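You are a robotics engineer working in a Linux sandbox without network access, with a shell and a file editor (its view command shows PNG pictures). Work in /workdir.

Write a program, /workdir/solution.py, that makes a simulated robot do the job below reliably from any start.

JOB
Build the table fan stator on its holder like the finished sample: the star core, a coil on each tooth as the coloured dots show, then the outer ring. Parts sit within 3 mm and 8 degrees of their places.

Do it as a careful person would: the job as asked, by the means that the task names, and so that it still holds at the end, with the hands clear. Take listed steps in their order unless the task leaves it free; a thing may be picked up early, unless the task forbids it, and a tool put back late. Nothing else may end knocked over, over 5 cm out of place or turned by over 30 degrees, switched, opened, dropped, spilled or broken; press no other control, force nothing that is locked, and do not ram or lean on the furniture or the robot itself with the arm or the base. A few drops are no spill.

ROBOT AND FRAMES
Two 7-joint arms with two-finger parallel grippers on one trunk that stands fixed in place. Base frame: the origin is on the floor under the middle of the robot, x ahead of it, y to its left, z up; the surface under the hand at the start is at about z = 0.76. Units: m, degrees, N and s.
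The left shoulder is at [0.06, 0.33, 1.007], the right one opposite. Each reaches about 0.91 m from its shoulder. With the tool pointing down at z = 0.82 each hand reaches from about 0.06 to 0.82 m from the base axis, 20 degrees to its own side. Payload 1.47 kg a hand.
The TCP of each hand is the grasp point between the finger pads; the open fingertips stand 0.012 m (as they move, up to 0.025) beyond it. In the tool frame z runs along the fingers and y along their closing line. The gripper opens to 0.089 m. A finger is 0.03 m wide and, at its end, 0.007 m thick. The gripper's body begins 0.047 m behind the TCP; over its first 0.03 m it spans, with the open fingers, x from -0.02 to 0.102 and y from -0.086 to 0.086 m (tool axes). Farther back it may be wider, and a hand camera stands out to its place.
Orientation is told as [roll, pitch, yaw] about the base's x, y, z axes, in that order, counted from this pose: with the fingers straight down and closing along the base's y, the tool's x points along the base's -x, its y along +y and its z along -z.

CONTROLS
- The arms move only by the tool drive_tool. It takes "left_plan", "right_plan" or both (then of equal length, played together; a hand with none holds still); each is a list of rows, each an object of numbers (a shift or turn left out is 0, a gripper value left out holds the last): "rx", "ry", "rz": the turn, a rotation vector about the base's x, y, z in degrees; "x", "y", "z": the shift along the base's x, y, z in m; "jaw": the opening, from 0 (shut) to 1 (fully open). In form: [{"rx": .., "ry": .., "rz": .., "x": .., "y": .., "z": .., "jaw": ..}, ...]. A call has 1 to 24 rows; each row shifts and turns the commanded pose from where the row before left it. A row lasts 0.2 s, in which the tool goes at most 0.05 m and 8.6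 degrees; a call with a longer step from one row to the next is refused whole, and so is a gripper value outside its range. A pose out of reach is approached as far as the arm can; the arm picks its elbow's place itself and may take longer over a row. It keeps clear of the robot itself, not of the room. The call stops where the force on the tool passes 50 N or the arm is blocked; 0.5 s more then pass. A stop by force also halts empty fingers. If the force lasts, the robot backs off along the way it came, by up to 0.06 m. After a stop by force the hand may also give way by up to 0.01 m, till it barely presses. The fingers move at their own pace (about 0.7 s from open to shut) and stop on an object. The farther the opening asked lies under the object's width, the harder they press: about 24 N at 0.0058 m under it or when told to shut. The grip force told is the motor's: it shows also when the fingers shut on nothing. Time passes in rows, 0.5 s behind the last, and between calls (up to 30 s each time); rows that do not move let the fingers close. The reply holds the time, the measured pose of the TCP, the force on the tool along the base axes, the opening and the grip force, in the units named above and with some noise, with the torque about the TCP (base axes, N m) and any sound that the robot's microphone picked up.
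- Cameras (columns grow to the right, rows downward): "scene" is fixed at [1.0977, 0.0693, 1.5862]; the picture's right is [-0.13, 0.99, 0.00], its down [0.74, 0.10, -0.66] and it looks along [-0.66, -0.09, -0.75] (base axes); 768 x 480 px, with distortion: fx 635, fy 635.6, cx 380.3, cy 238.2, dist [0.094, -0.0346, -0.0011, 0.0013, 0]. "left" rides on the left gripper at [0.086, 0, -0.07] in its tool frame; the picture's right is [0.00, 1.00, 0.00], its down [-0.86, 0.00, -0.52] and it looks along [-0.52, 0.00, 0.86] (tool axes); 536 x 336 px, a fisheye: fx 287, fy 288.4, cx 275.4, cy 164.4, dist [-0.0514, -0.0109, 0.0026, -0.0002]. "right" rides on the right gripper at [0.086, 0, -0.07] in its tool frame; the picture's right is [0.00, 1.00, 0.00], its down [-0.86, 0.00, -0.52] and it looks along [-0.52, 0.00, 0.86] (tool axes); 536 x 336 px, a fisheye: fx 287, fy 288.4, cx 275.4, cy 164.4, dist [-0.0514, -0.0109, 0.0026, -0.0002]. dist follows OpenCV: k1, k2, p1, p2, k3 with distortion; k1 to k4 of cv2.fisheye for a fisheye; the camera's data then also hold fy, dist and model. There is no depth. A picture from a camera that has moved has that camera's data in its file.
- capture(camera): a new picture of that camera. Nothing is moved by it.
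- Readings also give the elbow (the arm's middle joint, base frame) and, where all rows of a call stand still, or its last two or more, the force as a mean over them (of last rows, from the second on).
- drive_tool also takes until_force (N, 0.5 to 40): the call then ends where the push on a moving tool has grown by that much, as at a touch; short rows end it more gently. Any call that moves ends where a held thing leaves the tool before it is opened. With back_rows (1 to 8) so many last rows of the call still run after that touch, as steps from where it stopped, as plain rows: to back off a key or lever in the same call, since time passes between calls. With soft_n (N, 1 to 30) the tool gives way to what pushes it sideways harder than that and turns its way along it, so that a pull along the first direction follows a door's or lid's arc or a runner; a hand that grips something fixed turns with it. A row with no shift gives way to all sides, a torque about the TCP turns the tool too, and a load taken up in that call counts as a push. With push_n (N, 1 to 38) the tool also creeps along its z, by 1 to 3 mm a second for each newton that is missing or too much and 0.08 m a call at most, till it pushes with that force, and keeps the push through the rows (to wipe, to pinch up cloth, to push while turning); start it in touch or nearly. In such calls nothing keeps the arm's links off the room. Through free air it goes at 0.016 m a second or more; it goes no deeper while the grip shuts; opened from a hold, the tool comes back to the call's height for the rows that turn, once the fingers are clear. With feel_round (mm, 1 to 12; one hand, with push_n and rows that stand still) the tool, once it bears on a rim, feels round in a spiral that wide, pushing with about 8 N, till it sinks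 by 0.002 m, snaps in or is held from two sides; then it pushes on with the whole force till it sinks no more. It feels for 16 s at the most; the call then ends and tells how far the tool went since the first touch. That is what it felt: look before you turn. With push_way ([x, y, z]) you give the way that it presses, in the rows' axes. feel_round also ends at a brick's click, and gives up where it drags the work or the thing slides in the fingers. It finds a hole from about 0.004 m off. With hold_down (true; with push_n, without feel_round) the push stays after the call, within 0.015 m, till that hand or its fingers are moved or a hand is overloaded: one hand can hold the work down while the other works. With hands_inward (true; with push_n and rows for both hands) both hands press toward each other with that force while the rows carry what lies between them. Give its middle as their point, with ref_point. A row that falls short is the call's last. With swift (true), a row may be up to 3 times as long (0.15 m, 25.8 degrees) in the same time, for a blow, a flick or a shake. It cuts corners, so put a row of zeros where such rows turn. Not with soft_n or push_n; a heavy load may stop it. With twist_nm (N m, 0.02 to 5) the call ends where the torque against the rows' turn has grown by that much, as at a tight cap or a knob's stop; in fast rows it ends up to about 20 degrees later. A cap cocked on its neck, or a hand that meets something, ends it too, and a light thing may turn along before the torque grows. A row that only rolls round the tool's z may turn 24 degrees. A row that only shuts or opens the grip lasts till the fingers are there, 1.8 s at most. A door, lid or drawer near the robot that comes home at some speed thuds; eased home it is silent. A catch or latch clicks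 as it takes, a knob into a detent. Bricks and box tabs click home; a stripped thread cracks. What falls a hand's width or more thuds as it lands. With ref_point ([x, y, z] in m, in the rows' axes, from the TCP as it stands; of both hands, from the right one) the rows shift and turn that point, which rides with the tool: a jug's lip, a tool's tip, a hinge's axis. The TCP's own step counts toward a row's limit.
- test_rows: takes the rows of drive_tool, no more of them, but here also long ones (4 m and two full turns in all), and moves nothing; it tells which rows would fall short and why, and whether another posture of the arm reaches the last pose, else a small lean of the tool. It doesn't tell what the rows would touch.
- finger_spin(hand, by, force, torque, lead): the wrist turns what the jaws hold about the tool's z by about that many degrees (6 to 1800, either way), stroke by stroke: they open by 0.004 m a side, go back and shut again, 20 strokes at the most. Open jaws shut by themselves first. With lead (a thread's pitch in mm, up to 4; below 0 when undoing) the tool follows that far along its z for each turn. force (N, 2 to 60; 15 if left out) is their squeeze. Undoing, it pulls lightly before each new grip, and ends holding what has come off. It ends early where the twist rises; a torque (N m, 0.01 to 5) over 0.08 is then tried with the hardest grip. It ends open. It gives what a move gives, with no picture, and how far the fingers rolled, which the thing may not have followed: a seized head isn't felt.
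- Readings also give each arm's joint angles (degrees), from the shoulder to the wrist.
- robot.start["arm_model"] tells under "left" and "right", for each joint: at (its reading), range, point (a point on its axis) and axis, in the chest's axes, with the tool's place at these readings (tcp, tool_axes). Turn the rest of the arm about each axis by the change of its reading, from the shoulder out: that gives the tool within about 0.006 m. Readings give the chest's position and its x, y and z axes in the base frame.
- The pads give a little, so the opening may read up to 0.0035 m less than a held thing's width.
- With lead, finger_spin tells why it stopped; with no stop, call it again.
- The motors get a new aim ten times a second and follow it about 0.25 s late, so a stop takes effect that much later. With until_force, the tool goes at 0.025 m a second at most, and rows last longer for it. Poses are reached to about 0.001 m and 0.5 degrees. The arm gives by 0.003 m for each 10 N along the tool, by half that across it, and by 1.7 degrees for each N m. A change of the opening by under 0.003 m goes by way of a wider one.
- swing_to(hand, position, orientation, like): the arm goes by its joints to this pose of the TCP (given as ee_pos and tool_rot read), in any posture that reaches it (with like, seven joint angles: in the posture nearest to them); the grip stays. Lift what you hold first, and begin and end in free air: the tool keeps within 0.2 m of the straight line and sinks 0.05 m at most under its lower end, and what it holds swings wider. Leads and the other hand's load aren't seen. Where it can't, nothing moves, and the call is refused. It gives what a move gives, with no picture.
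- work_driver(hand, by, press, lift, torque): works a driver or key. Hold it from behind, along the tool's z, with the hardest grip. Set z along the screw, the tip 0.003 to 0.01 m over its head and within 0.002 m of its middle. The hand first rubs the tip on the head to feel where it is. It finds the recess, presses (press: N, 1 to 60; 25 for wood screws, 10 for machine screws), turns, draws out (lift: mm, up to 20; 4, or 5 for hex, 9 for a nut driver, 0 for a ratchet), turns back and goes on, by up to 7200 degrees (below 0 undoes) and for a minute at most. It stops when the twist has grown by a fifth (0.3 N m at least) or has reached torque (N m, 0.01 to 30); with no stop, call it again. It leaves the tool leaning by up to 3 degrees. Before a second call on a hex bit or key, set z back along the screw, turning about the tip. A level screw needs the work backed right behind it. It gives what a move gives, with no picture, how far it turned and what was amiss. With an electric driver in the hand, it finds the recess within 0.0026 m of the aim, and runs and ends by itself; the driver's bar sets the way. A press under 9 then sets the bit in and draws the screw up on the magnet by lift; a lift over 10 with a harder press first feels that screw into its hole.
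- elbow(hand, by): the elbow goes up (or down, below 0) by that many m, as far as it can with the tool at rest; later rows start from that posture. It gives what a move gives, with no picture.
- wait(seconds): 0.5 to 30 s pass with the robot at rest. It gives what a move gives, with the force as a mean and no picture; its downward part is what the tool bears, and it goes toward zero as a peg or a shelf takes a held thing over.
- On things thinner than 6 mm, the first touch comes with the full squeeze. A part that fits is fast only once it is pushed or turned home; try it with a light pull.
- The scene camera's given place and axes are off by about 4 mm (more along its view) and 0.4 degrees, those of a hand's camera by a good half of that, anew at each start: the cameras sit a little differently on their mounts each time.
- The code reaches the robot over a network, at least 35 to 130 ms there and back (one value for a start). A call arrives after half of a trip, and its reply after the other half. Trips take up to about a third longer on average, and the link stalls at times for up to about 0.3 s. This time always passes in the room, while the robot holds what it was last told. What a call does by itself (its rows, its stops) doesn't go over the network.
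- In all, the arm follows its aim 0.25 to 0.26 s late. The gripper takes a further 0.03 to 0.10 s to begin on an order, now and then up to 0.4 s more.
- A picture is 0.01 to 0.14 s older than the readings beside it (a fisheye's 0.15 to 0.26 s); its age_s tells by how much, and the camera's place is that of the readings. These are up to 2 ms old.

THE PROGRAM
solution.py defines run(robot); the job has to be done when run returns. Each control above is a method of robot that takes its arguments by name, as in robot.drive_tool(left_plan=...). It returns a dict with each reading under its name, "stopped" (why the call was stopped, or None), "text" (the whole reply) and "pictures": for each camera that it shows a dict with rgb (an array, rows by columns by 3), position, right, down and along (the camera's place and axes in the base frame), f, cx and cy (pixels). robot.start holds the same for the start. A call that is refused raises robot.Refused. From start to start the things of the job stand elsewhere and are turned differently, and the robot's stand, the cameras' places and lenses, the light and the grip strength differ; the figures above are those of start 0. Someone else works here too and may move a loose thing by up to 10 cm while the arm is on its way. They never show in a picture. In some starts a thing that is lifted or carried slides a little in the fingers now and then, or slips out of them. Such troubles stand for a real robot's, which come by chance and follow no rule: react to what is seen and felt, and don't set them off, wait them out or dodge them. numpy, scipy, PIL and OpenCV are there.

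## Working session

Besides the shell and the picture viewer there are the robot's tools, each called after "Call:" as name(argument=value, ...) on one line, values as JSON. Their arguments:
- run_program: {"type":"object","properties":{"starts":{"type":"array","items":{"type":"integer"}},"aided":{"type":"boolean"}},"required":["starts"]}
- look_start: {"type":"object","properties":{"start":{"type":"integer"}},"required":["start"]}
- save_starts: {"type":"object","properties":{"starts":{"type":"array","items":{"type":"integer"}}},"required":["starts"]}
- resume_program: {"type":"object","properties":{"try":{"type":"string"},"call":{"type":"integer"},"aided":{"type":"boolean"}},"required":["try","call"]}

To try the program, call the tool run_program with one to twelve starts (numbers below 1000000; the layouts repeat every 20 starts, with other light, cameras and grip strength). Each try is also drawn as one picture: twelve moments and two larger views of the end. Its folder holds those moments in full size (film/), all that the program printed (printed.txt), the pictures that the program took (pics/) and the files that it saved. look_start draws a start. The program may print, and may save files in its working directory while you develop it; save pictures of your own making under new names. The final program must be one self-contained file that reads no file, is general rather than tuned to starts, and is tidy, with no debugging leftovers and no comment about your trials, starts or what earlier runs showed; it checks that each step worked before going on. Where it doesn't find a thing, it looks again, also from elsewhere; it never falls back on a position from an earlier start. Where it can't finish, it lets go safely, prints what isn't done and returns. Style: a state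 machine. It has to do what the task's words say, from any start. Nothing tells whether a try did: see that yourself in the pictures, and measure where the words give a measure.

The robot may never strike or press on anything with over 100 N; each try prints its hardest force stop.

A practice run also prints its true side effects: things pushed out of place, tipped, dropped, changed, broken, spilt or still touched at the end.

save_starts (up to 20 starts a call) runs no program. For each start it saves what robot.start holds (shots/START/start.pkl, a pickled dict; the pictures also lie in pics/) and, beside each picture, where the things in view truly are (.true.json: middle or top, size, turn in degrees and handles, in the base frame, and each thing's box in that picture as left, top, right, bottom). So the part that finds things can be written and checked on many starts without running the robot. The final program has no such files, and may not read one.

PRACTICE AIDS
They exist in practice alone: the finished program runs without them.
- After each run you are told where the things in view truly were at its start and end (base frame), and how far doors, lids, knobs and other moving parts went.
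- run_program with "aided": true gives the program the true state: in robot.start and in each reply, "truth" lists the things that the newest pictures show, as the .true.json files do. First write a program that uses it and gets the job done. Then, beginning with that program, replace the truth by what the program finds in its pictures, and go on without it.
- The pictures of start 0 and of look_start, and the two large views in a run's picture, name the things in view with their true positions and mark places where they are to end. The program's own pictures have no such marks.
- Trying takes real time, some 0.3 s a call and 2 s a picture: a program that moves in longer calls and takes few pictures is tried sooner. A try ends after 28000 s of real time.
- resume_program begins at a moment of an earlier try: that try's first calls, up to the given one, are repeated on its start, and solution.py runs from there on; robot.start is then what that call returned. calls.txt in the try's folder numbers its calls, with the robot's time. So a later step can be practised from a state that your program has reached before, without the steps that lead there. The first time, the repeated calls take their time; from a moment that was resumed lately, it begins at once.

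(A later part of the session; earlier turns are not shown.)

```bash
cd /workdir && cat src/b_view.py
```

```text
# ------------------------------------------------------------------ pictures

FINGER_TIP = 0.025                  # beyond the TCP, with the fingers nearly shut
FULL_OPENING = 0.0889


def finger_boxes(opening):
    """Both fingers as boxes (lowest corner, highest corner) in the hand's frame."""
    tip = np.interp(opening, [0.025, 0.040, 0.053, 0.071, FULL_OPENING],
                    [FINGER_TIP, 0.0239, 0.0223, 0.0182, 0.012])
    y = opening / 2
    one = np.array([[[-0.015, y, -tip], [0.015, y + 0.007, 0.015 - tip]],
                    [[-0.015, y, 0.015 - tip], [0.015, y + 0.013, 0.045 - tip]],
                    [[-0.018, y - 0.002, 0.045 - tip], [0.018, y + 0.032, 0.050]]])
    return np.concatenate([one, np.sort(one * [1, -1, 1], axis=1)])


def sample(image, pixels):
    """The image's values at these (column, row) places, of any shape."""
    flat = np.asarray(pixels, np.float32).reshape(-1, 2)
    padded = np.resize(flat, (-(-len(flat) // 1024), 1024, 2))
    values = cv2.remap(image, padded, None, cv2.INTER_LINEAR, borderMode=cv2.BORDER_REPLICATE)
    return values.reshape(-1, *image.shape[2:])[:len(flat)].reshape(pixels.shape[:-1] + image.shape[2:])


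def ramp(values, low, high):
    return np.clip((values - low) / (high - low), 0, 1)


def camera_pose(picture):
    axes = np.array([picture["right"], picture["down"], picture["along"]], float).T
    return Pose(np.array(picture["position"], float), Rotation.from_matrix(axes).as_matrix())


class View:
    """A picture and its camera; for a hand's camera also that hand's pose and opening."""

    def __init__(self, picture, camera=None, hand=None, opening=None):
        self.rgb = np.asarray(picture["rgb"])[..., :3]
        self.camera = camera or camera_pose(picture)
        self.hand, self.opening = hand, opening
        self.focal = np.array([picture["f"], picture.get("fy", picture["f"])])
        self.middle = np.array([picture["cx"], picture["cy"]])
        self.fisheye = picture.get("model") == "fisheye"
        self.lens = np.array(picture.get("dist", np.zeros(5)), float)

    def project(self, points, camera=None):
        x, y, z = np.moveaxis((camera or self.camera).local(points), -1, 0)
        k = self.lens
        if self.fisheye:
            radius = np.maximum(np.hypot(x, y), 1e-9)
            angle = np.minimum(np.arctan2(radius, z), 1.5)
            a2 = angle * angle
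            scale = angle * (1 + a2 * (k[0] + a2 * (k[1] + a2 * (k[2] + a2 * k[3])))) / radius
            x, y = x * scale, y * scale
        else:
            x, y = x / np.maximum(z, 1e-3), y / np.maximum(z, 1e-3)
            r2 = np.minimum(x * x + y * y, 1.5)
            scale = 1 + r2 * (k[0] + r2 * (k[1] + r2 * k[4]))
            x, y = (x * scale + 2 * k[2] * x * y + k[3] * (r2 + 2 * x * x),
                    y * scale + 2 * k[3] * x * y + k[2] * (r2 + 2 * y * y))
        return np.stack([x, y], -1) * self.focal + self.middle

    def apart(self, point, other):
        """How far the point lies beside the line of sight to the other."""
        return np.linalg.norm(np.cross(point - other, unit(other - self.camera.point)))

    def outside(self, shapes):
        """A mask that is 0 on these convex shapes, each given by points, and 1 elsewhere."""
        mask = np.ones(self.rgb.shape[:2], np.uint8)
        for points in shapes:
            if self.camera.local(points)[:, 2].min() > 0:
                cv2.fillConvexPoly(mask, cv2.convexHull(np.round(self.project(points)).astype(np.int32)), 0)
        return mask.astype(np.float32)

    @cached_property
    def clear(self):
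        """1 where the picture shows the room, 0 on the hand's own fingers and on its border."""
        fingers = finger_boxes(self.opening) if self.hand else []
        mask = self.outside(self.hand.place(corners(low - 0.001, high + 0.001)) for low, high in fingers)
        return np.pad(mask[2:-2, 2:-2], 2)

    def without(self, shapes):
        """The same view with these shapes blanked out."""
        mask, paints = self.outside(shapes), self.paints
        view = copy.copy(self)
        view.clear, view.paints = self.clear * mask, paints * mask[..., None]
        return view

    def shows(self, points):
        return sample(self.clear, self.project(points)) > 0.99

    @cached_property
    def balanced(self):
        """The picture with the bare table at 150 in every colour."""
        points = Grid((0.58, 0.0), (0.22, 0.5), 0.006, TABLE).points
        seen = sample(self.rgb, self.project(points))[self.shows(points)].astype(float)
        if len(seen) < 50:
            seen = self.rgb.reshape(-1, 3).astype(float)
        light = seen.sum(1)
        low, high = np.percentile(light, [55, 90])
        white = np.median(seen[(light >= low) & (light <= high)], axis=0)
        return (self.rgb * (150 / np.maximum(white, 1))).astype(np.float32)

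    @cached_property
    def paints(self):
        """How blue, how yellow and how brown (wood or copper) each pixel is, from 0 to 1."""
        red, green, blue = np.moveaxis(np.log(cv2.GaussianBlur(self.balanced, (0, 0), 0.6) + 10), -1, 0)
        yellow = ramp(2 * green - blue - red, 0.12, 0.40) * ramp(red - green, 0.46, 0.28) * ramp(red - green, 0.0, 0.08)
        bluish = ramp(blue - green, 0.08, 0.28) * ramp(red - green, 0.25, -0.05)
        brown = ramp(red - green, 0.12, 0.30) * (1 - yellow - bluish)
        return np.dstack([bluish, yellow, brown]) * self.clear[..., None]

    def plan(self, image, grid):
        """One of this view's images as seen from straight above, on the grid's plane."""
        return sample(image, self.project(grid.points))


class Grid:
    """Points on a plane, level unless it is given a lean; rows run along x and columns along y."""

    def __init__(self, centre, half_size, step, z, lean=np.eye(3)):
        x, y = (np.arange(-n, n + 1) * step for n in np.round(np.broadcast_to(half_size, 2) / step))
        self.step, self.lean = step, lean
        self.points = np.stack(np.broadcast_arrays(x[:, None], y[None, :], 0), -1) @ lean.T + at_height(centre, z)

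    def mean_over(self, image, inner, outer):
        """The image's mean over the ring between these radii, round every point."""
        radius = level_distance(Grid((0, 0), outer, self.step, 0).points, 0)
        kernel = ((radius >= inner) & (radius <= outer)).astype(np.float32)
        return cv2.filter2D(image, -1, kernel / kernel.sum(), borderType=cv2.BORDER_CONSTANT)

    def peaks(self, score, least, apart):
        """The cells where the score is highest and at least that, best first."""
        score = score.copy()
        while score.max() >= least:
            cell = np.unravel_index(score.argmax(), score.shape)
            yield cell
            score[level_distance(self.points, self.points[cell]) < apart] = -np.inf


@dataclass
class Edges:
    """Model points with the edge that a view shows next to each."""
    view: View
    points: np.ndarray
    pixels: np.ndarray
    normals: np.ndarray
    weights: np.ndarray

    def misses(self, pose, camera=None):
        """How many pixels each point of the model at this pose lies beside its edge."""
        return ((self.view.project(pose.place(self.points), camera) - self.pixels) * self.normals).sum(-1)


def match_edges(view, pose, points, tangents, reach):
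    """Looks for the best edge across the model's outline, up to `reach` pixels from each point."""
    shown = view.shows(pose.place(points))
    points, tangents = points[shown], tangents[shown]
    if not len(points):
        return Edges(view, points, np.zeros((0, 2)), np.zeros((0, 2)), np.zeros(0))
    pixels = view.project(pose.place(points))
    along = unit(view.project(pose.place(points + 1e-4 * tangents)) - pixels)
    normals = along[:, ::-1] * [1, -1]
    steps = np.arange(-reach - 1, reach + 1.01, 0.5)
    line = pixels[:, None] + steps[:, None] * normals[:, None]
    profile = sum(sample(view.balanced, line + side * along[:, None]) for side in (-1, 0, 1)) / 3
    slope = np.linalg.norm(profile[:, 2:] - profile[:, :-2], axis=-1)
    slope /= np.sqrt(profile.mean((1, 2)) + 20)[:, None]
    before, here, after = slope[:, :-2], slope[:, 1:-1], slope[:, 2:]
    merit = here * ((here >= before) & (here > after)) * np.exp(-0.5 * (steps[2:-2] / (0.7 * reach)) ** 2)
    best = np.arange(len(points)), merit.argmax(1)
    bend = np.minimum(before[best] - 2 * here[best] + after[best], -1e-6)
    offset = steps[2:-2][best[1]] + np.clip(0.25 * (before[best] - after[best]) / bend, -0.25, 0.25)
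    weights = ramp(here[best], 0.25, 1.2) * (merit[best] > 0)
    return Edges(view, points, pixels + offset[:, None] * normals, normals, weights)


# ------------------------------------------------------------------ the holder

def dot_centres(holder):
    return holder.place(DOT_CIRCLE * heading(np.arange(8) * 45.0))


def find_holder(view, centre=(0.55, 0.0), half_size=(0.35, 0.5)):
    """The pose of the brown plate with its eight dots (x towards a dot), or None."""
    grid = Grid(centre, np.add(half_size, 0.1), 0.002, PLATE)
    paints = view.plan(view.paints, grid)
    brown, dotted = paints[..., 2], grid.mean_over(paints[..., 0] + paints[..., 1], 0, DOT_RADIUS * 0.7)
    dotted -= grid.mean_over(paints[..., 0] + paints[..., 1], DOT_RADIUS * 1.6, DOT_RADIUS * 2.2)
    plate = grid.mean_over(brown, 0.036, 0.078) - grid.mean_over(brown, 0.092, 0.102)
    yaws = np.arange(-22.5, 22.5, 1.5)
    spokes = DOT_CIRCLE * heading(yaws[:, None] + np.arange(8) * 45.0)
    best, found = 0.3, None
    for cell in itertools.islice(grid.peaks(plate, 0.25, 0.05), 4):
        centres = Grid(grid.points[cell], 0.03, 0.002, PLATE).points.reshape(-1, 1, 1, 3)
        cells = (centres + spokes - grid.points[0, 0]) / grid.step
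        score = np.sort(sample(dotted, cells[..., 1::-1]), axis=-1)[..., 2:].mean(-1)
        place, yaw = np.unravel_index(score.argmax(), score.shape)
        if score.max() > best:
            best, found = score.max(), Pose.level(centres[place, 0, 0], yaws[yaw])
    return found


def dot_colours(views, holder):
    """The colour of each dot, or None where no view tells."""
    patch = dot_centres(holder)[:, None] + circle(DOT_RADIUS / 2, 0, 8)[0]
    votes = sum(sample(view.paints, view.project(patch)).mean(1)[:, :2] for view in views)
    return [COLOURS[v.argmax()] if v.max() > 0.5 + 2 * v.min() else None for v in votes]


def calibrate(views, holder, mount):
    """The holder's pose and the camera's pose on its hand, from views of the dots; or None."""
    sightings = {view: find_holder(view, holder.point, (0.03, 0.03)) for view in views}
    views, sightings = [view for view in views if sightings[view]], list(filter(None, sightings.values()))
    if len(views) < 3:
        return None
    rim, tangents = circle(DOT_RADIUS, 0, 16)
    points = (dot_centres(Pose.level((0, 0, 0)))[:, None] + rim).reshape(-1, 3)
    tangents = np.tile(tangents, (8, 1))
    poses = [Pose.level(pose.point, holder.yaw + wrap(pose.yaw - holder.yaw, 45)) for pose in sightings]
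    first = poses[0]
    spread = np.repeat([0.004, 0.008], 3)

    def unpack(x):
        return first.nudged(np.array([x[0], x[1], 0, 0, 0, x[2]])), mount.nudged(x[3:])

    def misses(x):
        holder, camera = unpack(x)
        return np.concatenate([e.weights * e.misses(holder, e.view.hand @ camera) for e in edges]
                              + [x[3:] / spread])

    x = np.zeros(9)
    for reach in (5, 3, 2, 2):
        edges = [match_edges(view, pose, points, tangents, reach) for view, pose in zip(views, poses)]
        x = least_squares(misses, x, x_scale=0.001, loss="soft_l1", f_scale=0.3).x
        holder, camera = unpack(x)
        poses = [holder] * len(views)
        for view in views:
            view.camera = view.hand @ camera
    agreeing = [(e.weights * (np.abs(e.misses(holder)) < 1.0)).sum() for e in edges]
    return (holder, camera) if sum(count > 30 for count in agreeing) >= 3 else None


# ------------------------------------------------------------------ the sample and the oil can

def find_sample(view, centre, half_size):
    """Where the finished sample's wreath of blue and yellow coils stands, or None."""
    grid = Grid(centre, np.add(half_size, 0.06), 0.003, SAMPLE_TOP - 0.004)
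    blue, yellow, _ = np.moveaxis(view.plan(view.paints, grid), -1, 0)
    wreath = 2 * np.sqrt(np.abs(grid.mean_over(blue, 0.034, 0.052) * grid.mean_over(yellow, 0.034, 0.052)))
    score = wreath - grid.mean_over(blue + yellow, 0.058, 0.075) - grid.mean_over(blue + yellow, 0, 0.024)
    return next((grid.points[cell] for cell in grid.peaks(score, 0.3, 0.1)), None)


def find_can(view, centre, half_size):
    """Where the oil can's big blue body stands, or None."""
    grid = Grid(centre, np.add(half_size, 0.1), 0.004, TABLE + 0.045)
    score = grid.mean_over(view.plan(view.paints[..., 0], grid), 0, 0.055)
    return next((grid.points[cell] for cell in grid.peaks(score, 0.4, 0.1)), None)
```

```bash
cd /workdir && cat src/c_find.py; cat build.sh dev_log.py ds.sh sub.py dv.py lg.py
```

```text
# ------------------------------------------------------------------ the core and the ring, by their edges

SLIDE_AND_SPIN = np.eye(6)[[0, 1, 5]]       # how a thing that rests on a level surface can move
ANY_WAY = np.eye(6)
BEVEL = 0.0005                              # a top edge shows this far under the top face


def polygon(points, spacing):
    """Points and tangents along a line of straight pieces, repeated eight times round the z axis."""
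    places, tangents = [], []
        a, b = at_height(a, 0), at_height(b, 0)
        count = max(1, round(np.linalg.norm(b - a) / spacing))
        places += [a + (b - a) * (i + 0.5) / count for i in range(count)]
        tangents += [unit(b - a)] * count
    turns = [turn(yaw=yaw).T for yaw in range(0, 360, 45)]
    return np.concatenate([places @ t for t in turns]), np.concatenate([tangents @ t for t in turns])


def outline(kind):
    """The part's outline at half height: points, and tangents that have the metal on their left."""
    if kind == "core":
        shoulder, tooth = SHOULDER_WIDTH / 2, TOOTH_WIDTH / 2
        side = [(np.sqrt(CORE_HUB ** 2 - shoulder ** 2), -shoulder), (CORE_SHOULDER, -shoulder),
                (CORE_SHOULDER, -tooth), (CORE_TIP, -tooth)]
        outer = polygon(side + [(x, -y) for x, y in side[::-1]], 0.003)
        inner = circle(CORE_BORE, 0, 40)
    else:
        half_flat = RING_BORE * np.tan(np.pi / 8)
        outer = circle(RING_RADIUS, 0, 96)
        inner = polygon([(RING_BORE, -half_flat), (RING_BORE, half_flat)], 0.0035)
    return np.concatenate([outer[0], inner[0]]), np.concatenate([outer[1], -inner[1]])


OUTLINES = {kind: outline(kind) for kind in ("core", "ring")}


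def visible_outline(view, thing, foot):
    """The top edges and, with `foot`, the foot of every wall that the camera faces."""
    points, tangents = OUTLINES[thing.kind]
    eye = thing.pose.local(view.camera.point)
    facing = (np.cross(tangents, UP) * unit(eye - points)).sum(1) > 0.12 if foot else slice(0)
    return (np.concatenate([points + (STACK / 2 - BEVEL) * UP, points[facing] - STACK / 2 * UP]),
            np.concatenate([tangents, tangents[facing]]))


def fit_outline(views, thing, freedom, reaches=(5, 3, 2, 1.5), foot=True):
    """The core or ring laid on the edges in these views, and the share of its outline that is found."""
    def misses(pose):
        return np.concatenate([e.misses(pose) for e in edges])

    for reach in reaches:
        edges = [match_edges(view, thing.pose, *visible_outline(view, thing, foot), reach) for view in views]
        weights, miss = np.concatenate([e.weights for e in edges]), misses(thing.pose)
        slopes = np.array([(misses(thing.pose.nudged(1e-5 * way)) - miss) / 1e-5 for way in freedom]).T
        step = np.zeros(len(freedom))
        for _ in range(8):
            trusted = slopes.T * weights / (1 + ((miss + slopes @ step) / (reach / 3)) ** 2)
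            step = -np.linalg.solve(trusted @ slopes + 400 * np.eye(len(step)), trusted @ miss)
        thing = Thing(thing.kind, thing.pose.nudged(step @ freedom))
    shares = [(e.weights * (np.abs(e.misses(thing.pose)) < 1.0)).sum() / max(len(e.weights), 120) for e in edges]
    return thing, min(shares)


def outline_guesses(views, kind, grid, count):
    """The poses, with the top face on the grid, at which the outline matches best; each with its score."""
    field = 0
    for view in views:
        light = cv2.GaussianBlur(view.plan(np.log(view.balanced.mean(2) + 20), grid), (0, 0), 0.8)
        along_x, along_y = np.gradient(light)
        slope = (along_x + 1j * along_y) * cv2.erode(view.plan(view.clear, grid), np.ones((5, 5)))
        field = field + slope ** 2 / (np.abs(slope) ** 2 + 0.03 ** 2) / len(views)
    half = int(np.ceil(RING_RADIUS / grid.step)) + 1
    yaws, scores = np.arange(0, 45, 3.0), []
    for yaw in yaws:
        points, tangents = (part @ turn(yaw=yaw).T for part in OUTLINES[kind])
        kernel = np.zeros((2 * half + 1, 2 * half + 1), complex)
        cells = np.round(points[:, :2] / grid.step).astype(int) + half
        np.add.at(kernel, tuple(cells.T), -(tangents[:, 0] + 1j * tangents[:, 1]) ** 2 / len(points))
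        scores.append(sum(cv2.filter2D(part(field).astype(np.float32), -1, part(kernel).astype(np.float32),
                                       borderType=cv2.BORDER_CONSTANT) for part in (np.real, np.imag)))
    score, yaw = np.max(scores, axis=0), yaws[np.argmax(scores, axis=0)]
    return [(score[cell], Thing(kind, Pose(grid.points[cell] - STACK / 2 * grid.lean[:, 2], grid.lean).spun(yaw=yaw[cell])))
            for cell in itertools.islice(grid.peaks(score, 0.12, 0.012), count)]


def best_fit(fits):
    return max(fits, key=lambda fit: fit[1], default=(None, 0.0))


def find_outline(view, kind, centre, half_size):
    """The core or ring that lies flat on the table in that area, and how well it fits."""
    grid = Grid(centre, np.add(half_size, RING_RADIUS), 0.0015, TABLE + STACK)
    return best_fit(fit_outline([view], guess, SLIDE_AND_SPIN) for _, guess in outline_guesses([view], kind, grid, 3))


def examine_outline(views, kind, centre):
    """The core or ring near there, at any height and lean, and how well it fits."""
    fits = []
    for tilt, count in ((0, 1), (10, 6), (20, 10)):
        leans = [shortest_turn(UP, turn(pitch=tilt, yaw=yaw)[:, 2]) for yaw in np.arange(count) * 360 / count]
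        guesses = [guess for lean in leans for z in TABLE + STACK + np.arange(0, 0.046, 0.009 if tilt else 0.005)
                   for guess in outline_guesses(views, kind, Grid(centre, 0.12, 0.002, z, lean), 1)]
        fits += [fit_outline(views, guess, ANY_WAY, reaches=(7, 5, 3, 2, 1.5))
                 for _, guess in sorted(guesses, key=lambda guess: -guess[0])[:4]]
        if best_fit(fits)[1] > 0.55:
            break
    return best_fit(fits)


# ------------------------------------------------------------------ the coils, by their colours

WINDING = COIL - (0.0, 0.002, 0.002)
COIL_BORE = np.array([0.011, 0.021])
COPPER_BAND = (0.0036, 0.0066)      # on either side of the tape, from the coil's middle
RESTS = [np.eye(3), turn(pitch=90), turn(roll=90)]      # upright, on a flange, on its side


class CoilSight:
    """Rays of a view round a place, each with what a coil's paint or its copper would gain by it."""

    def __init__(self, view, colour, centre, radius, count, hidden_below=0.0):
        self.eye, self.hidden_below = view.camera.point, hidden_below
        line = unit(centre - self.eye)
        across = unit(np.cross(line, view.camera.axes[:, 1]))
        index = np.arange(count)
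        disc = radius * np.sqrt((index + 0.5) / count)[:, None] * heading(137.508 * index)[:, :2]
        points = centre + disc @ np.array([across, np.cross(line, across)])
        pixels = view.project(points)
        paints = sample(view.paints, pixels)
        own, copper = paints[:, COLOURS.index(colour)], paints[:, 2]
        lit = ramp(sample(view.balanced, pixels).max(1), 20, 50)
        foreign = (1 - own - copper) * lit
        self.shown = sample(view.clear, pixels)
        self.gains = np.array([own - foreign - 0.4 * copper, 0.8 * copper - foreign - 0.4 * own]) * self.shown
        self.rays = unit(points - self.eye).astype(np.float32)
        self.area = np.pi * radius ** 2 / count

    def cast(self, points, axes):
        """For coils at these poses: which rays hit them, and which of those meet copper."""
        origin = np.einsum("ni,nij->jn", self.eye - points, axes).astype(np.float32)[..., None]
        rays = np.moveaxis(axes.astype(np.float32), -1, 0) @ self.rays.T + np.float32(1e-9)
        middle, stride = -origin / rays, 1 / np.abs(rays)

        def crossing(size):
            half = (size / 2).astype(np.float32)[:, None, None] * stride
            return (middle - half).max(0), (middle + half).min(0)

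        def in_bore(depth):
            return ((np.abs(origin[1] + depth * rays[1]) < COIL_BORE[0] / 2)
                    & (np.abs(origin[2] + depth * rays[2]) < COIL_BORE[1] / 2))

        near, far = crossing(COIL)
        outer, inner = (np.abs(origin[0] + depth * rays[0]) for depth in (near, crossing(WINDING)[0]))
        wire = (np.maximum(outer, inner) < COPPER_BAND[1]) & (inner > COPPER_BAND[0])
        bore = in_bore(near)
        high = self.eye[2] + near * self.rays[:, 2] > self.hidden_below
        return (near < far) & high & ~(bore & in_bore(far)), wire | bore

    def scores(self, points, axes):
        hit, copper = self.cast(points, axes)
        return ((hit & ~copper) @ self.gains[0] + (hit & copper) @ self.gains[1]) * self.area

    def share(self, pose):
        """How well the view agrees with a coil at this pose, up to 1."""
        hit = self.cast(pose.point[None], pose.axes[None])[0][0]
        seen = max(hit @ self.shown, 0.6 * hit.sum(), 1)
        return float(self.scores(pose.point[None], pose.axes[None])[0] / (seen * self.area))


def fit_coil(views, coil, freedom, shift=0.002, swing=8.0, rays=1500, hidden_below=0.0):
    """The coil moved to where the views agree best with it, their gain, and how well they agree."""
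    sights = [CoilSight(view, coil.kind, coil.pose.point, 0.022 + 2 * shift, rays, hidden_below) for view in views]
    spread = freedom * np.repeat([shift, np.radians(swing)], 3)
    draws, pose = np.random.default_rng(0), coil.pose
    for scale in 0.72 ** np.arange(9):
        steps = draws.normal(size=(6 * len(freedom), len(freedom))) @ spread * scale
        steps = np.concatenate([steps, -steps])
        axes = Rotation.from_rotvec(steps[:, 3:]).as_matrix() @ pose.axes
        scores = sum(sight.scores(pose.point + steps[:, :3], axes) for sight in sights)
        pose = pose.nudged(steps[np.argsort(-scores)[:len(steps) // 7]].mean(0))
    gain = sum(sight.scores(pose.point[None], pose.axes[None])[0] for sight in sights)
    return Thing(coil.kind, pose), gain, min(sight.share(pose) for sight in sights)


def resting_coil(view, colour, spot, rests):
    """The best fitting coil that rests on the table on the line of sight to the spot, and how well it fits."""
    eye, guesses = view.camera.point, []
    sight = CoilSight(view, colour, spot, 0.034, 700)
    shifts = Grid((0, 0), 0.006, 0.003, 0.0).points.reshape(-1, 3)
    for rest in rests:
        z = TABLE + np.abs(rest[2]) @ COIL / 2
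        points = np.tile(eye + (spot - eye) * (z - eye[2]) / (spot[2] - eye[2]) + shifts, (12, 1))
        yaws = np.repeat(np.arange(0, 180, 15), len(shifts))
        axes = Rotation.from_euler("z", yaws[:, None], degrees=True).as_matrix() @ rest
        scores = sight.scores(points, axes)
        first = scores.argmax()
        second = np.where(np.abs(wrap(yaws - yaws[first], 180)) > 40, scores, -np.inf).argmax()
        guesses += [(scores[i], Thing(colour, Pose(points[i], axes[i]))) for i in (first, second)]
    guesses.sort(key=lambda guess: -guess[0])
    coil, _, share = best_fit(fit_coil([view], coil, SLIDE_AND_SPIN) for _, coil in guesses[:4])
    return coil, share


def find_coils(view, centre, half_size, rests):
    """The coils in that area, taken to rest on the table, each with how well it fits."""
    grid = Grid(centre, half_size, 0.002, TABLE + COIL[2] / 2)
    for index, colour in enumerate(COLOURS):
        for _ in range(8):
            paint = grid.mean_over(view.plan(view.paints[..., index], grid), 0, 0.013)
            if paint.max() < 0.22:
                break
            spot = grid.points[np.unravel_index(paint.argmax(), paint.shape)]
            coil, share = resting_coil(view, colour, spot, rests)
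            view = view.without([coil.box(0.0015), spot + circle(0.008, 0, 8)[0]])
            yield coil, share


def examine_coil(views, colour, centre):
    """The coil near there, at any height and lying any way, and how well it fits."""
    def painted(z):
        grid = Grid(centre, 0.07, 0.002, z)
        paint = np.mean([view.plan(view.paints[..., COLOURS.index(colour)], grid) for view in views], axis=0)
        score = grid.mean_over(paint ** 2, 0, 0.013)
        return grid.points[np.unravel_index(score.argmax(), score.shape)], score.max()

    spot, score = best_fit(map(painted, TABLE + np.arange(0.008, 0.07, 0.004)))
    if score < 0.04:
        return None, 0.0
    sights = [CoilSight(view, colour, spot, 0.03, 500) for view in views]
    axes = Rotation.random(600, np.random.default_rng(0)).as_matrix()
    guesses = []
    for point in spot - np.outer((0.0, 0.005, 0.010), UP):
        scores = sum(sight.scores(np.tile(point, (len(axes), 1)), axes) for sight in sights)
        guesses += [(scores[i], Thing(colour, Pose(point, axes[i]))) for i in np.argsort(-scores)[:20]]
    unlike = []
    for _, coil in sorted(guesses, key=lambda guess: -guess[0]):
        if all((coil.likeness_to(other.pose).axes * other.pose.axes).sum() < 2.7 for other in unlike):
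            unlike.append(coil)
    coil = best_fit(fit_coil(views, coil, ANY_WAY, 0.003, 14.0, rays=700) for coil in unlike[:6])[0]
    coil, _, share = fit_coil(views, coil, ANY_WAY, 0.001, 5.0, rays=2000)
    return Thing(colour, max(coil.likenesses(), key=lambda pose: pose.axes[2, 2])), share


#!/bin/bash
# build.sh [final|log|<extra dev file>]
cd /workdir; cat src/[a-g]_*.py > solution.py
case $1 in final) ;; log) cat dev_log.py >> solution.py;; *) cat dev_log.py $1 >> solution.py;; esac
python3 -c "import solution" && wc -l solution.py


# ---------------- dev logging
import pickle as _pk, time as _time, traceback as _tb, builtins as _bi
np.set_printoptions(suppress=True, linewidth=200, precision=4)
_LOG = []; _TAG = ['']; _JOB = []; _TXT = []; _SHORT = []; _TRUTH = [None]
def _d(*a): _TXT.append(' '.join(map(str, a)))
def print(*a):
    t = ' '.join(map(str, a)); _d('!!', t); _SHORT.append('[%d] %s' % (_JOB[0].robot.n, t[-600:] if 'Traceback' in t else t[:110]))
def _fmt(t):
    if t is None: return 'None'
    H = _JOB[0].bench.holder; s = '%s/%s %s yaw %.0f tilt %.0f' % (t.kind, t.trust.name[0], ((t.pose.point - (at_height(H.point, TABLE) if H else 0)) * 1000).round(1), t.pose.yaw, t.pose.tilt)
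    c = [x for x in _TRUTH[0] or [] if t.kind in x['name']]
    if c:
        x = min(c, key=lambda x: np.linalg.norm(t.pose.point - x['centre']))
        s += ' <err %s yaw %.0f, true tilt %s>' % (((t.pose.point - x['centre']) * 1000).round(1), wrap(t.pose.yaw - x['yaw'], 180 if t.is_coil else 45), x['tilt'])
    return s
class _Spy:
    def __init__(s, r): s.r = r; s.start = r.start; s.Refused = r.Refused; s.n = 0; s.cap = None; s.t = 0
    def __getattr__(s, k):
        def f(**a):
            r = getattr(s.r, k)(**a); s.n += 1; s.t = r.get('time_s', s.t)
            if k == 'capture': s.cap = r; _TRUTH[0] = r.get('truth')
            odd = [x[:200] for x in r['text'].split('\n') if any(w in x for w in ('sound', 'heard', 'short', 'reach', 'slid', 'slip', 'left the'))]
            if odd or r.get('stopped'): _d('      [%d %s %.1fs %s]' % (s.n, k, s.t, _TAG[0]), r.get('stopped'), odd, r.get(_JOB[0].arm.name + '_wrist_force'))
            if k == 'elbow': _d('      elbow')
            return r
        return f
_look = Arm.look
def _logged_look(self):
    v = _look(self); v.truth = self.robot.cap.get('truth')
    p = {k: x for k, x in self.robot.cap['pictures'][self.name].items() if k != 'rgb'}
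    j = _JOB[0]; m = j.move; b = j.bench
    P = lambda p: p and (p.point, p.axes)
    T = lambda t: t and (t.kind, P(t.pose), t.trust.name)
    _LOG.append(dict(tag=_TAG[0], call=self.robot.n, arm=self.name, picture=p, png=cv2.imencode('.png', v.rgb[..., ::-1])[1].tobytes(), hand=P(v.hand), mount=P(self.mount), opening=v.opening,
                     truth=v.truth, holder=P(b.holder), core=P(b.core), filled=set(b.filled), held=P(j.held) if self.holding else None, t=self.robot.t, joints=self.reading('joint angles'), twist=self.twist(self.pose),
                     sample=b.sample, can=b.can, colours=b.colours, loose=[T(t) for t in b.loose], subject=T(j.subject),
                     move=m and dict(kind=m.thing.kind, start=P(m.start), goal=P(m.goal), tooth=m.tooth)))
    return v
Arm.look = _logged_look
def _wrap(name):
    f = getattr(Job, name)
    def g(self):
        _TAG[0] = name; b = self.bench
        if name not in ('choose', 'grasp', 'carry', 'push_coil', 'land_coil', 'approach'): _d('-- %s call %d t=%.0f' % (name, self.robot.n, self.robot.t), b.missing() if name == 'search' else _fmt(self.subject) if name in ('examine', 'press_home') else '')
        if name in ('search', 'press_home', 'stand_coil') or name == 'ready_arms' and self.robot.n: _SHORT.append('[%d] %s' % (self.robot.n, name))
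        c0 = _time.process_time(); r = f(self); m = self.move
        if name == 'choose' and r is State.APPROACH:
            _d('-- move call %d t=%.0f' % (self.robot.n, self.robot.t), m.arm.name, _fmt(m.thing), 'tooth', m.tooth, 'cost %.1f' % m.cost, 'grasp', (m.grasp.held.point * 1000).round(), 'gyaw %.0f' % m.grasp.held.yaw, 'pick tilt %.0f' % m.pick.tilt, 'cpu %.1f' % (_time.process_time() - c0))
        if name in ('calibrate', 'search'): _d('   holder', b.holder.point, round(b.holder.yaw, 2), 'sample', b.sample, 'can', b.can, *['\n      ' + _fmt(t) for t in b.loose])
        return r
    setattr(Job, name, g)
for _s in State:
    if _s is not State.END: _wrap(_s.name.lower())
def _spy_on(owner, name, show):
    f = getattr(owner, name) if owner else globals()[name]
    def g(*a, **k):
        r = f(*a, **k); t = show(r, *a, **k)
        if t: _d('   ' + name, t)
        return r
    setattr(owner, name, g) if owner else globals().__setitem__(name, g)
def _rel(a, b, A): return '%s rot %s' % (((a.point - b.point) @ A * 1000).round(1), (Rotation.from_matrix(a.axes @ b.axes.T).as_rotvec(degrees=True) @ A).round(1))
_spy_on(Bench, 'find_again', lambda r, s, v, t: _fmt(r))
_spy_on(None, 'examine_coil', lambda r, *a: '%s share %.2f' % (_fmt(r[0]), r[1]))
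_spy_on(None, 'examine_outline', lambda r, *a: '%s share %.2f' % (_fmt(r[0]), r[1]))
_spy_on(None, 'fit_coil', lambda r, v, c, *a, **k: k.get('rays') == 3000 and '%s %s share %.2f %s' % (_TAG[0], _rel(r[0].pose, c.pose, c.pose.axes if k.get('hidden_below') else v[0].hand.axes), r[2], 'across %.1f w %.4f ' % (1000 * v[0].apart(r[0].pose.point, c.pose.point), v[0].opening) + _fmt(c) if _TAG[0] == 'land_coil' else ''))
_spy_on(None, 'fit_outline', lambda r, v, c, *a, **k: _TAG[0] == 'lower_on' and '%s share %.2f w %.4f %s' % (_rel(r[0].pose, c.pose, v[0].hand.axes), r[1], v[0].opening, _fmt(r[0])))
_spy_on(Job, 'measure_grip', lambda r, s: not r and (s.move.thing.is_coil and _SHORT.append('[%d] slid' % s.robot.n) or 'SLID'))
_spy_on(Planner, 'route', lambda r, s, arm, held, end: 'feet ' + ' '.join('%.0f' % (1000 * (Thing(s.thing.kind, h @ held).foot - TABLE)) for h in r))
def run(robot):
    t0 = _time.time(); c0 = _time.process_time(); _LOG.clear(); _TXT.clear(); _SHORT.clear()
    job = Job(_Spy(robot)); _JOB[:] = [job]
    try:
        _main(job)
    except Exception:
        print(_tb.format_exc())
    finally:
        _pk.dump(_LOG, open('log.pkl', 'wb')); open('dev.txt', 'w').write('\n'.join(_TXT) + '\n')
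        _bi.print('\n'.join(_SHORT[-12:]))
        _bi.print('real %.0f s, cpu %.0f s, robot %.0f s, %d calls, %d looks' % (_time.time() - t0, _time.process_time() - c0, job.robot.t, job.robot.n, len(_LOG)))
def _main(job): job.run()
#!/bin/bash
# ds.sh RUN [fromcall] [tocall]: the dev text, shortened
python3 - "$@" <<'P'
import sys,re
a=int(sys.argv[2]) if len(sys.argv)>2 else 0; b=int(sys.argv[3]) if len(sys.argv)>3 else 9999; c=0
for l in open(f'/workdir/runs/{sys.argv[1]}/dev.txt'):
    m=re.search(r'call (\d+)',l) or re.match(r'\s+\[(\d+) ',l)
    if m: c=int(m.group(1))
    if not a<=c<=b or re.match(r'   (find_again \w+/|route)',l) or re.match(r'      \w+/[SEG]',l): continue
    l=l.replace("the force on the tool changed by as much as was asked; the commanded pose now lies on the row's line, as far along as the tool got","FORCE").replace("the commanded pose is now the measured one","").replace('true tilt','tt')
    print(re.sub(r' +',' ',l.rstrip())[:190])
P
def sub(p,*pairs):
    s=open('/workdir/'+p).read()
    for a,b in pairs:
        assert s.count(a)==1,(p,s.count(a),a)
        s=s.replace(a,b)
    open('/workdir/'+p,'w').write(s)
import sys,json,pickle,glob,os,time
for f in sorted(glob.glob('/workdir/src/[a-g]_*.py')): exec(compile(open(f).read(),f,'exec'))
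np.set_printoptions(suppress=True,linewidth=200,precision=4)
def save(n,im): cv2.imwrite(n,np.ascontiguousarray(np.clip(im,0,255).astype(np.uint8)[...,::-1]))
def hand_of(r,h): return Pose(np.array(r[h+'_ee_pos']),turn(*r[h+'_tool_rot']))
def shot(i,c):
    s=pickle.load(open(f'/workdir/shots/{i}/start.pkl','rb')); p=s['pictures'][c]
    return View(p) if c=='scene' else View(p,None,hand_of(s,c),s[c+'_width'])
def shot_truth(i):
    T={}
    for c in ('scene','left','right'):
        for t in json.load(open(f'/workdir/shots/{i}/pics/000_{c}.true.json'))['things']: T[(t['name'],tuple(t['centre']))]=t
    return list(T.values())
def tile(ims,cols):
    h=max(i.shape[0] for i in ims);w=max(i.shape[1] for i in ims)
    ims=[np.pad(i,((0,h-i.shape[0]),(0,w-i.shape[1]),(0,0))) for i in ims]
    while len(ims)%cols: ims.append(np.zeros_like(ims[0]))
    return np.vstack([np.hstack(ims[i:i+cols]) for i in range(0,len(ims),cols)])
from dv import *
KIND={'star core':'core','outer ring':'ring','blue coil':'blue','yellow coil':'yellow'}
def load(run):
    L=pickle.load(open(f'/workdir/runs/{run}/log.pkl','rb'))
    for l in L: l['run']=run
    return L
def P(p): return p and Pose(*p)
def view(l,mount=None):
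    p=dict(l['picture']); p['rgb']=cv2.imdecode(np.frombuffer(l['png'],np.uint8),1)[...,::-1].copy()
    return View(p,P(l['hand'])@(mount or P(l['mount'])),P(l['hand']),l['opening'])
def things(l): return [Thing(KIND[t['name']],Pose.level(t['centre'],t['yaw'])) for t in l['truth'] or [] if t['name'] in KIND]
def label(im,t):
    im=np.ascontiguousarray(np.clip(im,0,255).astype(np.uint8)); cv2.putText(im,t,(3,12),0,0.42,(255,255,0)); return im
def gam(im,g=0.7): return 255*(np.clip(im,0,255)/255.)**g
if __name__=='__main__':
    L=load(sys.argv[1]); a,b=int(sys.argv[2]),int(sys.argv[3])
    save('v/a.png',tile([label(gam(view(l).rgb),f"{l['call']} {l['tag']} {l['arm']}") for l in L if a<=l['call']<=b],3))
```

```bash
cd /workdir && ls runs | tail -20; ./ds.sh 013_start8 | head -150
```

```text
002_start4
003_start0
004_start0
005_start0
006_start0
007_start0
008_start0
009_start0
010_start0
011_start0
012_start1
012_start14
012_start2
012_start3
012_start4
012_start5
013_start6
013_start7
013_start8
013_start9
-- ready_arms call 0 t=0
-- find_holder call 2 t=5
-- calibrate call 2 t=5
 holder [ 0.54 -0.0997 0.77 ] 0.04 sample None can [ 0.694 -0.3517 0.805 ]
-- calibrate call 20 t=38
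 holder [ 0.54 -0.0996 0.77 ] 0.14 sample [0.575 0.2244 0.803 ] can [ 0.694 -0.3517 0.805 ]
-- move call 39 t=76 left core/S [ -8. 163.5 10. ] yaw 27 tilt 0 <err [ 0. -0.1 0. ] yaw 1, tt 0> tooth None cost 0.5 grasp [ 0. 34. -22.] gyaw 0 pick tilt 0 cpu 0.3
-- lower_on call 53 t=101
 fit_outline [-0.7 0.2 0.5] rot [ 0.1 -0. -0.5] share 0.60 w 0.0347 core/S [ 0.5 0.2 65.1] yaw -180 tilt 0 <err [ 0.5 -0.3 1.1] yaw -0, tt 0>
-- examine call 60 t=108 core/G [-0. 0.4 29.2] yaw -180 tilt 0 <err [ 0. -0.1 -34.8] yaw 0, tt 0>
 examine_outline core/S [ 0.6 -0.4 26.7] yaw 0 tilt 0 <err [-0.4 0. 0.7] yaw 0, tt 0> share 0.79
-- move call 74 t=133 right yellow/S [-82.5 -47.7 16.3] yaw 17 tilt 0 <err [ 0.5 -0.3 0.3] yaw -4, tt 0> tooth 5 cost 0.2 grasp [-11. 0. -29.] gyaw 0 pick tilt 0 cpu 0.7
 fit_coil land_coil [-0.5 -0. 0.4] rot [-0. -0.2 0. ] share 0.77 across 0.1 w 0.0227 yellow/S [-45.1 -45.9 70.3] yaw -135 tilt 0 <err [-0.1 0.5 0.3] yaw -0, tt 0>
 fit_coil push_coil [-0.1 0.6 0. ] rot [0. 0. 1.] share 0.80
-- move call 96 t=165 right blue/S [ 98.2 -76.4 16.3] yaw -226 tilt 0 <err [1.3 0. 0.3] yaw 2, tt 0> tooth 0 cost 0.8 grasp [-11. 0. -29.] gyaw 0 pick tilt 0 cpu 0.6
 fit_coil land_coil [ 0.4 -0. -0.9] rot [0. 0.2 0. ] share 0.75 across 0.2 w 0.0227 blue/S [62.5 -0.3 70.3] yaw 0 tilt 0 <err [-0.5 0.1 0.3] yaw 0, tt 0>
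 fit_coil push_coil [-0. -0. 0.] rot [0. 0. 1.1] share 0.68
-- move call 119 t=197 left blue/S [ 98.3 178.4 16.3] yaw 85 tilt 0 <err [ 6.3 -0.1 0.3] yaw -4, tt 0> tooth 2 cost 0.8 grasp [-11. 0. -29.] gyaw 0 pick tilt 0 cpu 0.5
 fit_coil land_coil [ 1. -0. -1.] rot [-0. -0.3 0. ] share 0.68 across 0.2 w 0.0228 blue/S [ 0.2 63.7 69.8] yaw 90 tilt 0 <err [ 0.2 0.1 -0.2] yaw 1, tt 0>
 fit_coil push_coil [-0.6 -0.4 0. ] rot [ 0. 0. -0.3] share 0.50
-- move call 141 t=231 left blue/S [-99.7 322.5 16.3] yaw 55 tilt 0 <err [ 0.3 -0.1 0.3] yaw 3, tt 0> tooth 4 cost 1.0 grasp [-11. 0. -29.] gyaw 0 pick tilt 0 cpu 0.3
 fit_coil land_coil [-0.6 0. 0.7] rot [ 0. -0.8 0. ] share 0.73 across 0.1 w 0.0229 blue/S [-64. -0.6 69.9] yaw -180 tilt 0 <err [-0. -0.2 -0.1] yaw -1, tt 0>
 fit_coil push_coil [0.1 1.6 0. ] rot [0. 0. 1.2] share 0.67
-- move call 162 t=263 right blue/S [-109.6 194.9 16.3] yaw 76 tilt 0 <err [-0.6 0.4 0.3] yaw 1, tt 0> tooth 6 cost 1.3 grasp [-11. 0. -29.] gyaw 0 pick tilt 0 cpu 0.2
 fit_coil land_coil [-0.7 -0. 0.7] rot [-0. 0.2 0. ] share 0.77 across 0.1 w 0.0226 blue/S [ -0.4 -63. 70.7] yaw -90 tilt 0 <err [-0.4 0.4 -0.3] yaw 0, tt 0>
 [179 drive_tool 293.9s land_coil] stopped in row 11 (right hand): FORCE [] [-0.5, -0.3, 0.1]
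 fit_coil push_coil [-0.2 0.1 0. ] rot [0. 0. 0.5] share 0.70
-- move call 185 t=302 right yellow/S [-104.3 -325.6 16.3] yaw 37 tilt 0 <err [-0.2 -0.2 0.3] yaw -5, tt 0> tooth 3 cost 1.3 grasp [-11. 0. -29.] gyaw 0 pick tilt 0 cpu 0.1
 fit_coil land_coil [ 0.9 0. -0.7] rot [-0. -1.3 -0. ] share 0.75 across 0.2 w 0.0231 yellow/S [-45.1 45.1 70.3] yaw -225 tilt 0 <err [-0. -0.5 0.3] yaw -0, tt 0>
 fit_coil push_coil [-0.5 0.8 0. ] rot [ 0. 0. -0.7] share 0.70
-- examine call 207 t=337 blue/G [ -26.1 -406.5 16.3] yaw 78 tilt 0 <err [ -26.1 -363.1 -9.7] yaw -12, tt 0>
 examine_coil blue/S [ 35.6 -442.8 36.7] yaw 67 tilt 21 <err [ 35.6 -399.4 10.7] yaw -23, tt 0> share -1.00
-- move call 220 t=358 right yellow/S [-115.1 -370.2 16.3] yaw 14 tilt 0 <err [-0. 0.2 0.3] yaw 0, tt 0> tooth 7 cost 1.3 grasp [-11. 0. -29.] gyaw 0 pick tilt 0 cpu 0.1
 fit_coil land_coil [0.5 0. 0.2] rot [-0. -0.5 -0. ] share 0.79 across 0.5 w 0.0227 yellow/S [ 45.1 -44.7 70.2] yaw -45 tilt 0 <err [-0.9 0.7 0.2] yaw -0, tt 0>
 fit_coil push_coil [ 0. -0.3 0. ] rot [0. 0. 0.5] share 0.80
-- move call 241 t=391 right yellow/S [ 10.2 -285.8 16.3] yaw -185 tilt 0 <err [ 1.2 -1.4 0.3] yaw -7, tt 0> tooth None cost 3.5 grasp [ 3. 0. -27.] gyaw -90 pick tilt 58 cpu 0.7
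-- move call 244 t=396 right yellow/S [ 9.4 -286. 16.3] yaw 0 tilt 0 <err [ 0.4 -1.6 0.3] yaw -2, tt 0> tooth None cost 7.1 grasp [ 0. -0. -25.] gyaw -270 pick tilt 25 cpu 0.8
-- stand_coil call 258 t=415
 [260 drive_tool 418.9s stand_coil] stopped in row 8 (right hand): FORCE [] [-0.2, 0.1, 0.3]
-- examine call 262 t=421 yellow/G [-100.2 -125.1 16.4] yaw 0 tilt 0 <err [-69.2 -94.7 -9.6] yaw -45, tt 0>
 [267 elbow 427.9s examine] None ['right hand out of reach, approached as far as the arm can: row 1'] [-0.2, -0.5, -0.2]
 elbow
 [271 elbow 434.1s examine] None ['right hand out of reach, approached as far as the arm can: row 1'] [0.0, -0.1, 0.0]
 elbow
 examine_coil yellow/S [-100.4 -127.1 15.5] yaw -181 tilt 2 <err [-0.3 -0.7 -0.5] yaw -1, tt 0> share 0.28
-- move call 277 t=443 left yellow/E [-100.4 -127.1 15.5] yaw -181 tilt 2 <err [-0.3 -0.7 -0.5] yaw -1, tt 0> tooth 1 cost 1.9 grasp [-11. 0. -29.] gyaw 0 pick tilt 2 cpu 0.0
 [280 elbow 452.9s approach] None ['left hand out of reach, approached as far as the arm can: row 1'] [0.1, -0.7, 0.1]
 elbow
 fit_coil land_coil [ 1.9 0. -1.5] rot [-0. 0.8 -0. ] share 0.69 across 0.6 w 0.0233 yellow/S [44.1 45.4 70.7] yaw 45 tilt 0 <err [-0.8 0.8 -0.3] yaw -1, tt 2>
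 fit_coil push_coil [-0. 0.8 0. ] rot [0. 0. 1.6] share 0.73
-- check_coils call 302 t=485
 fit_coil check_coils [ 2.8 -0.9 0. ] rot [ 0. 0. -0.8] share 0.53
 fit_coil check_coils [0. 0.6 0. ] rot [0. 0. 0.2] share 0.48
 fit_coil check_coils [2.4 0.8 0. ] rot [ 0. 0. -0.1] share 0.35
 fit_coil check_coils [1.2 0.2 0. ] rot [0. 0. 0.1] share 0.27
 fit_coil check_coils [ 1.1 -0.5 0. ] rot [ 0. 0. -0.6] share 0.27
 fit_coil check_coils [ 1.9 -0.5 0. ] rot [ 0. 0. -0.2] share 0.70
 fit_coil check_coils [ 1.5 -0.9 0. ] rot [ 0. 0. -0.5] share 0.63
 fit_coil check_coils [0.3 0. 0. ] rot [0. 0. 0.1] share 0.73
-- examine call 316 t=510 blue/G [42.3 0. 26.2] yaw 0 tilt 0 <err [-2.7 0.5 0.2] yaw 0, tt 0>
 examine_coil blue/S [45.2 -0.8 26.1] yaw -0 tilt 0 <err [ 0.2 -0.4 0.1] yaw -0, tt 0> share 0.28
-- examine call 328 t=528 blue/G [-0. 42.3 26.2] yaw -270 tilt 0 <err [ 1. -2.3 0.2] yaw 0, tt 0>
 examine_coil blue/S [-0.9 44.8 26.6] yaw 90 tilt 2 <err [0.1 0.3 0.6] yaw -0, tt 0> share 0.03
-- search call 340 t=546 ['blue']
 holder [ 0.54 -0.0996 0.77 ] 0.14 sample [0.575 0.2244 0.803 ] can [ 0.694 -0.3517 0.805 ]
-- search call 344 t=557 ['blue']
 holder [ 0.54 -0.0996 0.77 ] 0.14 sample [0.575 0.2244 0.803 ] can [ 0.694 -0.3517 0.805 ]
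-- examine call 348 t=567 blue/G [ 5.5 39.7 16.3] yaw -263 tilt 0 <err [ 6.5 -4.9 -9.7] yaw 7, tt 0>
 examine_coil blue/S [-1.4 44.8 26.3] yaw 90 tilt 3 <err [-0.4 0.2 0.3] yaw -0, tt 0> share 0.02
-- search call 360 t=585 ['blue']
 holder [ 0.54 -0.0996 0.77 ] 0.14 sample [0.575 0.2244 0.803 ] can [ 0.694 -0.3517 0.805 ]
-- examine call 365 t=598 blue/G [ 1.2 43.5 16.3] yaw -269 tilt 0 <err [ 2.3 -1.1 -9.7] yaw 1, tt 0>
 examine_coil blue/S [-0.9 44.5 26.4] yaw -91 tilt 2 <err [ 0.1 -0.1 0.4] yaw -1, tt 0> share 0.05
-- search call 377 t=617 ['blue']
 [380 elbow 626.2s search] None ['left hand out of reach, approached as far as the arm can: row 1'] [0.0, 0.9, 0.3]
 elbow
 holder [ 0.54 -0.0996 0.77 ] 0.14 sample [0.575 0.2244 0.803 ] can [ 0.694 -0.3517 0.805 ]
-- examine call 383 t=632 blue/G [ 3.1 58.6 16.3] yaw 88 tilt 0 <err [ 4.1 14. -9.7] yaw -2, tt 0>
 examine_coil blue/S [-0.5 44.6 26.4] yaw 90 tilt 1 <err [0.5 0. 0.4] yaw -0, tt 0> share 0.17
-- move call 395 t=650 right blue/E [45.2 -0.8 26.1] yaw -0 tilt 0 <err [ 0.2 -0.4 0.1] yaw -0, tt 0> tooth 0 cost 2.8 grasp [-11. 0. -29.] gyaw 0 pick tilt 0 cpu 0.0
 [398 elbow 659.7s approach] None ['right hand out of reach, approached as far as the arm can: row 1'] [0.3, 0.2, 0.5]
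 elbow
 fit_coil push_coil [-0.2 -0.7 0. ] rot [0. 0. 0.2] share 0.67
-- move call 413 t=678 right blue/E [-0.5 44.6 26.4] yaw 90 tilt 1 <err [0.5 0. 0.4] yaw -0, tt 0> tooth 2 cost 2.4 grasp [-11. 0. -29.] gyaw 0 pick tilt 0 cpu 0.0
 [419 elbow 690.3s approach] None ['right hand out of reach, approached as far as the arm can: row 1'] [0.4, -0.8, -0.2]
 elbow
 find_again None
-- examine call 423 t=694 blue/G [-1.3 51. 16.3] yaw 88 tilt 0 <err [-0.3 6.4 -9.7] yaw -2, tt 0>
 examine_coil blue/S [-0.7 44.8 26.7] yaw -90 tilt 2 <err [0.3 0.2 0.7] yaw -0, tt 0> share 0.14
-- move call 435 t=711 right blue/E [-0.7 44.8 26.7] yaw -90 tilt 2 <err [0.3 0.2 0.7] yaw -0, tt 0> tooth 2 cost 2.4 grasp [-11. 0. -29.] gyaw 0 pick tilt 0 cpu 0.0
 find_again None
-- examine call 443 t=726 blue/G [-1.4 51.2 16.3] yaw 89 tilt 0 <err [-0.4 6.6 -9.7] yaw -1, tt 0>
 examine_coil blue/S [-0.6 44.9 26.5] yaw -270 tilt 3 <err [0.4 0.3 0.5] yaw 0, tt 0> share 0.14
-- move call 455 t=742 right blue/E [-0.6 44.9 26.5] yaw -270 tilt 3 <err [0.4 0.3 0.5] yaw 0, tt 0> tooth 2 cost 2.4 grasp [-11. 0. -29.] gyaw 0 pick tilt 0 cpu 0.0
 find_again None
-- examine call 463 t=757 blue/G [-1.2 51.3 16.3] yaw 89 tilt 0 <err [-0.2 6.7 -9.7] yaw -1, tt 0>
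 examine_coil blue/S [-0.7 44.8 26.3] yaw 90 tilt 2 <err [0.3 0.2 0.3] yaw -0, tt 0> share 0.09
-- move call 475 t=774 right blue/E [-0.7 44.8 26.3] yaw 90 tilt 2 <err [0.3 0.2 0.3] yaw -0, tt 0> tooth 2 cost 2.4 grasp [-11. 0. -29.] gyaw 0 pick tilt 0 cpu 0.0
 find_again None
-- examine call 483 t=789 blue/G [-1.3 51.2 16.3] yaw 89 tilt 0 <err [-0.3 6.7 -9.7] yaw -1, tt 0>
 examine_coil blue/S [-1.5 44.7 26.6] yaw 89 tilt 4 <err [-0.5 0.1 0.6] yaw -1, tt 0> share 0.06
-- move call 495 t=805 right blue/E [-1.5 44.7 26.6] yaw 89 tilt 4 <err [-0.5 0.1 0.6] yaw -1, tt 0> tooth 2 cost 2.4 grasp [-11. 0. -29.] gyaw 0 pick tilt 0 cpu 0.0
 find_again None
-- examine call 503 t=821 blue/G [-1. 51.1 16.3] yaw 88 tilt 0 <err [-0. 6.5 -9.7] yaw -2, tt 0>
 [507 elbow 824.4s examine] None ['right hand out of reach, approached as far as the arm can: row 1'] [0.9, 0.9, 0.5]
 elbow
 examine_coil blue/S [-0.6 44.7 26.4] yaw -90 tilt 3 <err [0.4 0.1 0.4] yaw 0, tt 0> share 0.12
-- move call 516 t=838 right blue/E [-0.6 44.7 26.4] yaw -90 tilt 3 <err [0.4 0.1 0.4] yaw 0, tt 0> tooth 2 cost 2.4 grasp [-11. 0. -29.] gyaw 0 pick tilt 0 cpu 0.0
 find_again None
-- examine call 524 t=854 blue/G [-1.3 51.2 16.3] yaw 88 tilt 0 <err [-0.3 6.6 -9.7] yaw -2, tt 0>
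 examine_coil blue/S [-0.9 44.8 26.3] yaw -91 tilt 2 <err [0.1 0.2 0.3] yaw -1, tt 0> share 0.12
-- move call 536 t=870 right blue/E [-0.9 44.8 26.3] yaw -91 tilt 2 <err [0.1 0.2 0.3] yaw -1, tt 0> tooth 2 cost 2.4 grasp [-11. 0. -29.] gyaw 0 pick tilt 0 cpu 0.0
 find_again None
-- examine call 544 t=886 blue/G [-0.7 51.2 16.3] yaw 88 tilt 0 <err [ 0.3 6.6 -9.7] yaw -2, tt 0>
 examine_coil blue/S [-0.7 44.8 26.4] yaw -90 tilt 3 <err [0.3 0.2 0.4] yaw 0, tt 0> share 0.13
-- move call 556 t=902 right blue/E [-0.7 44.8 26.4] yaw -90 tilt 3 <err [0.3 0.2 0.4] yaw 0, tt 0> tooth 2 cost 2.4 grasp [-11. 0. -29.] gyaw 0 pick tilt 0 cpu 0.0
 find_again None
-- finish call 564 t=918
!! Not seated: 1 of the coils, the outer ring
```

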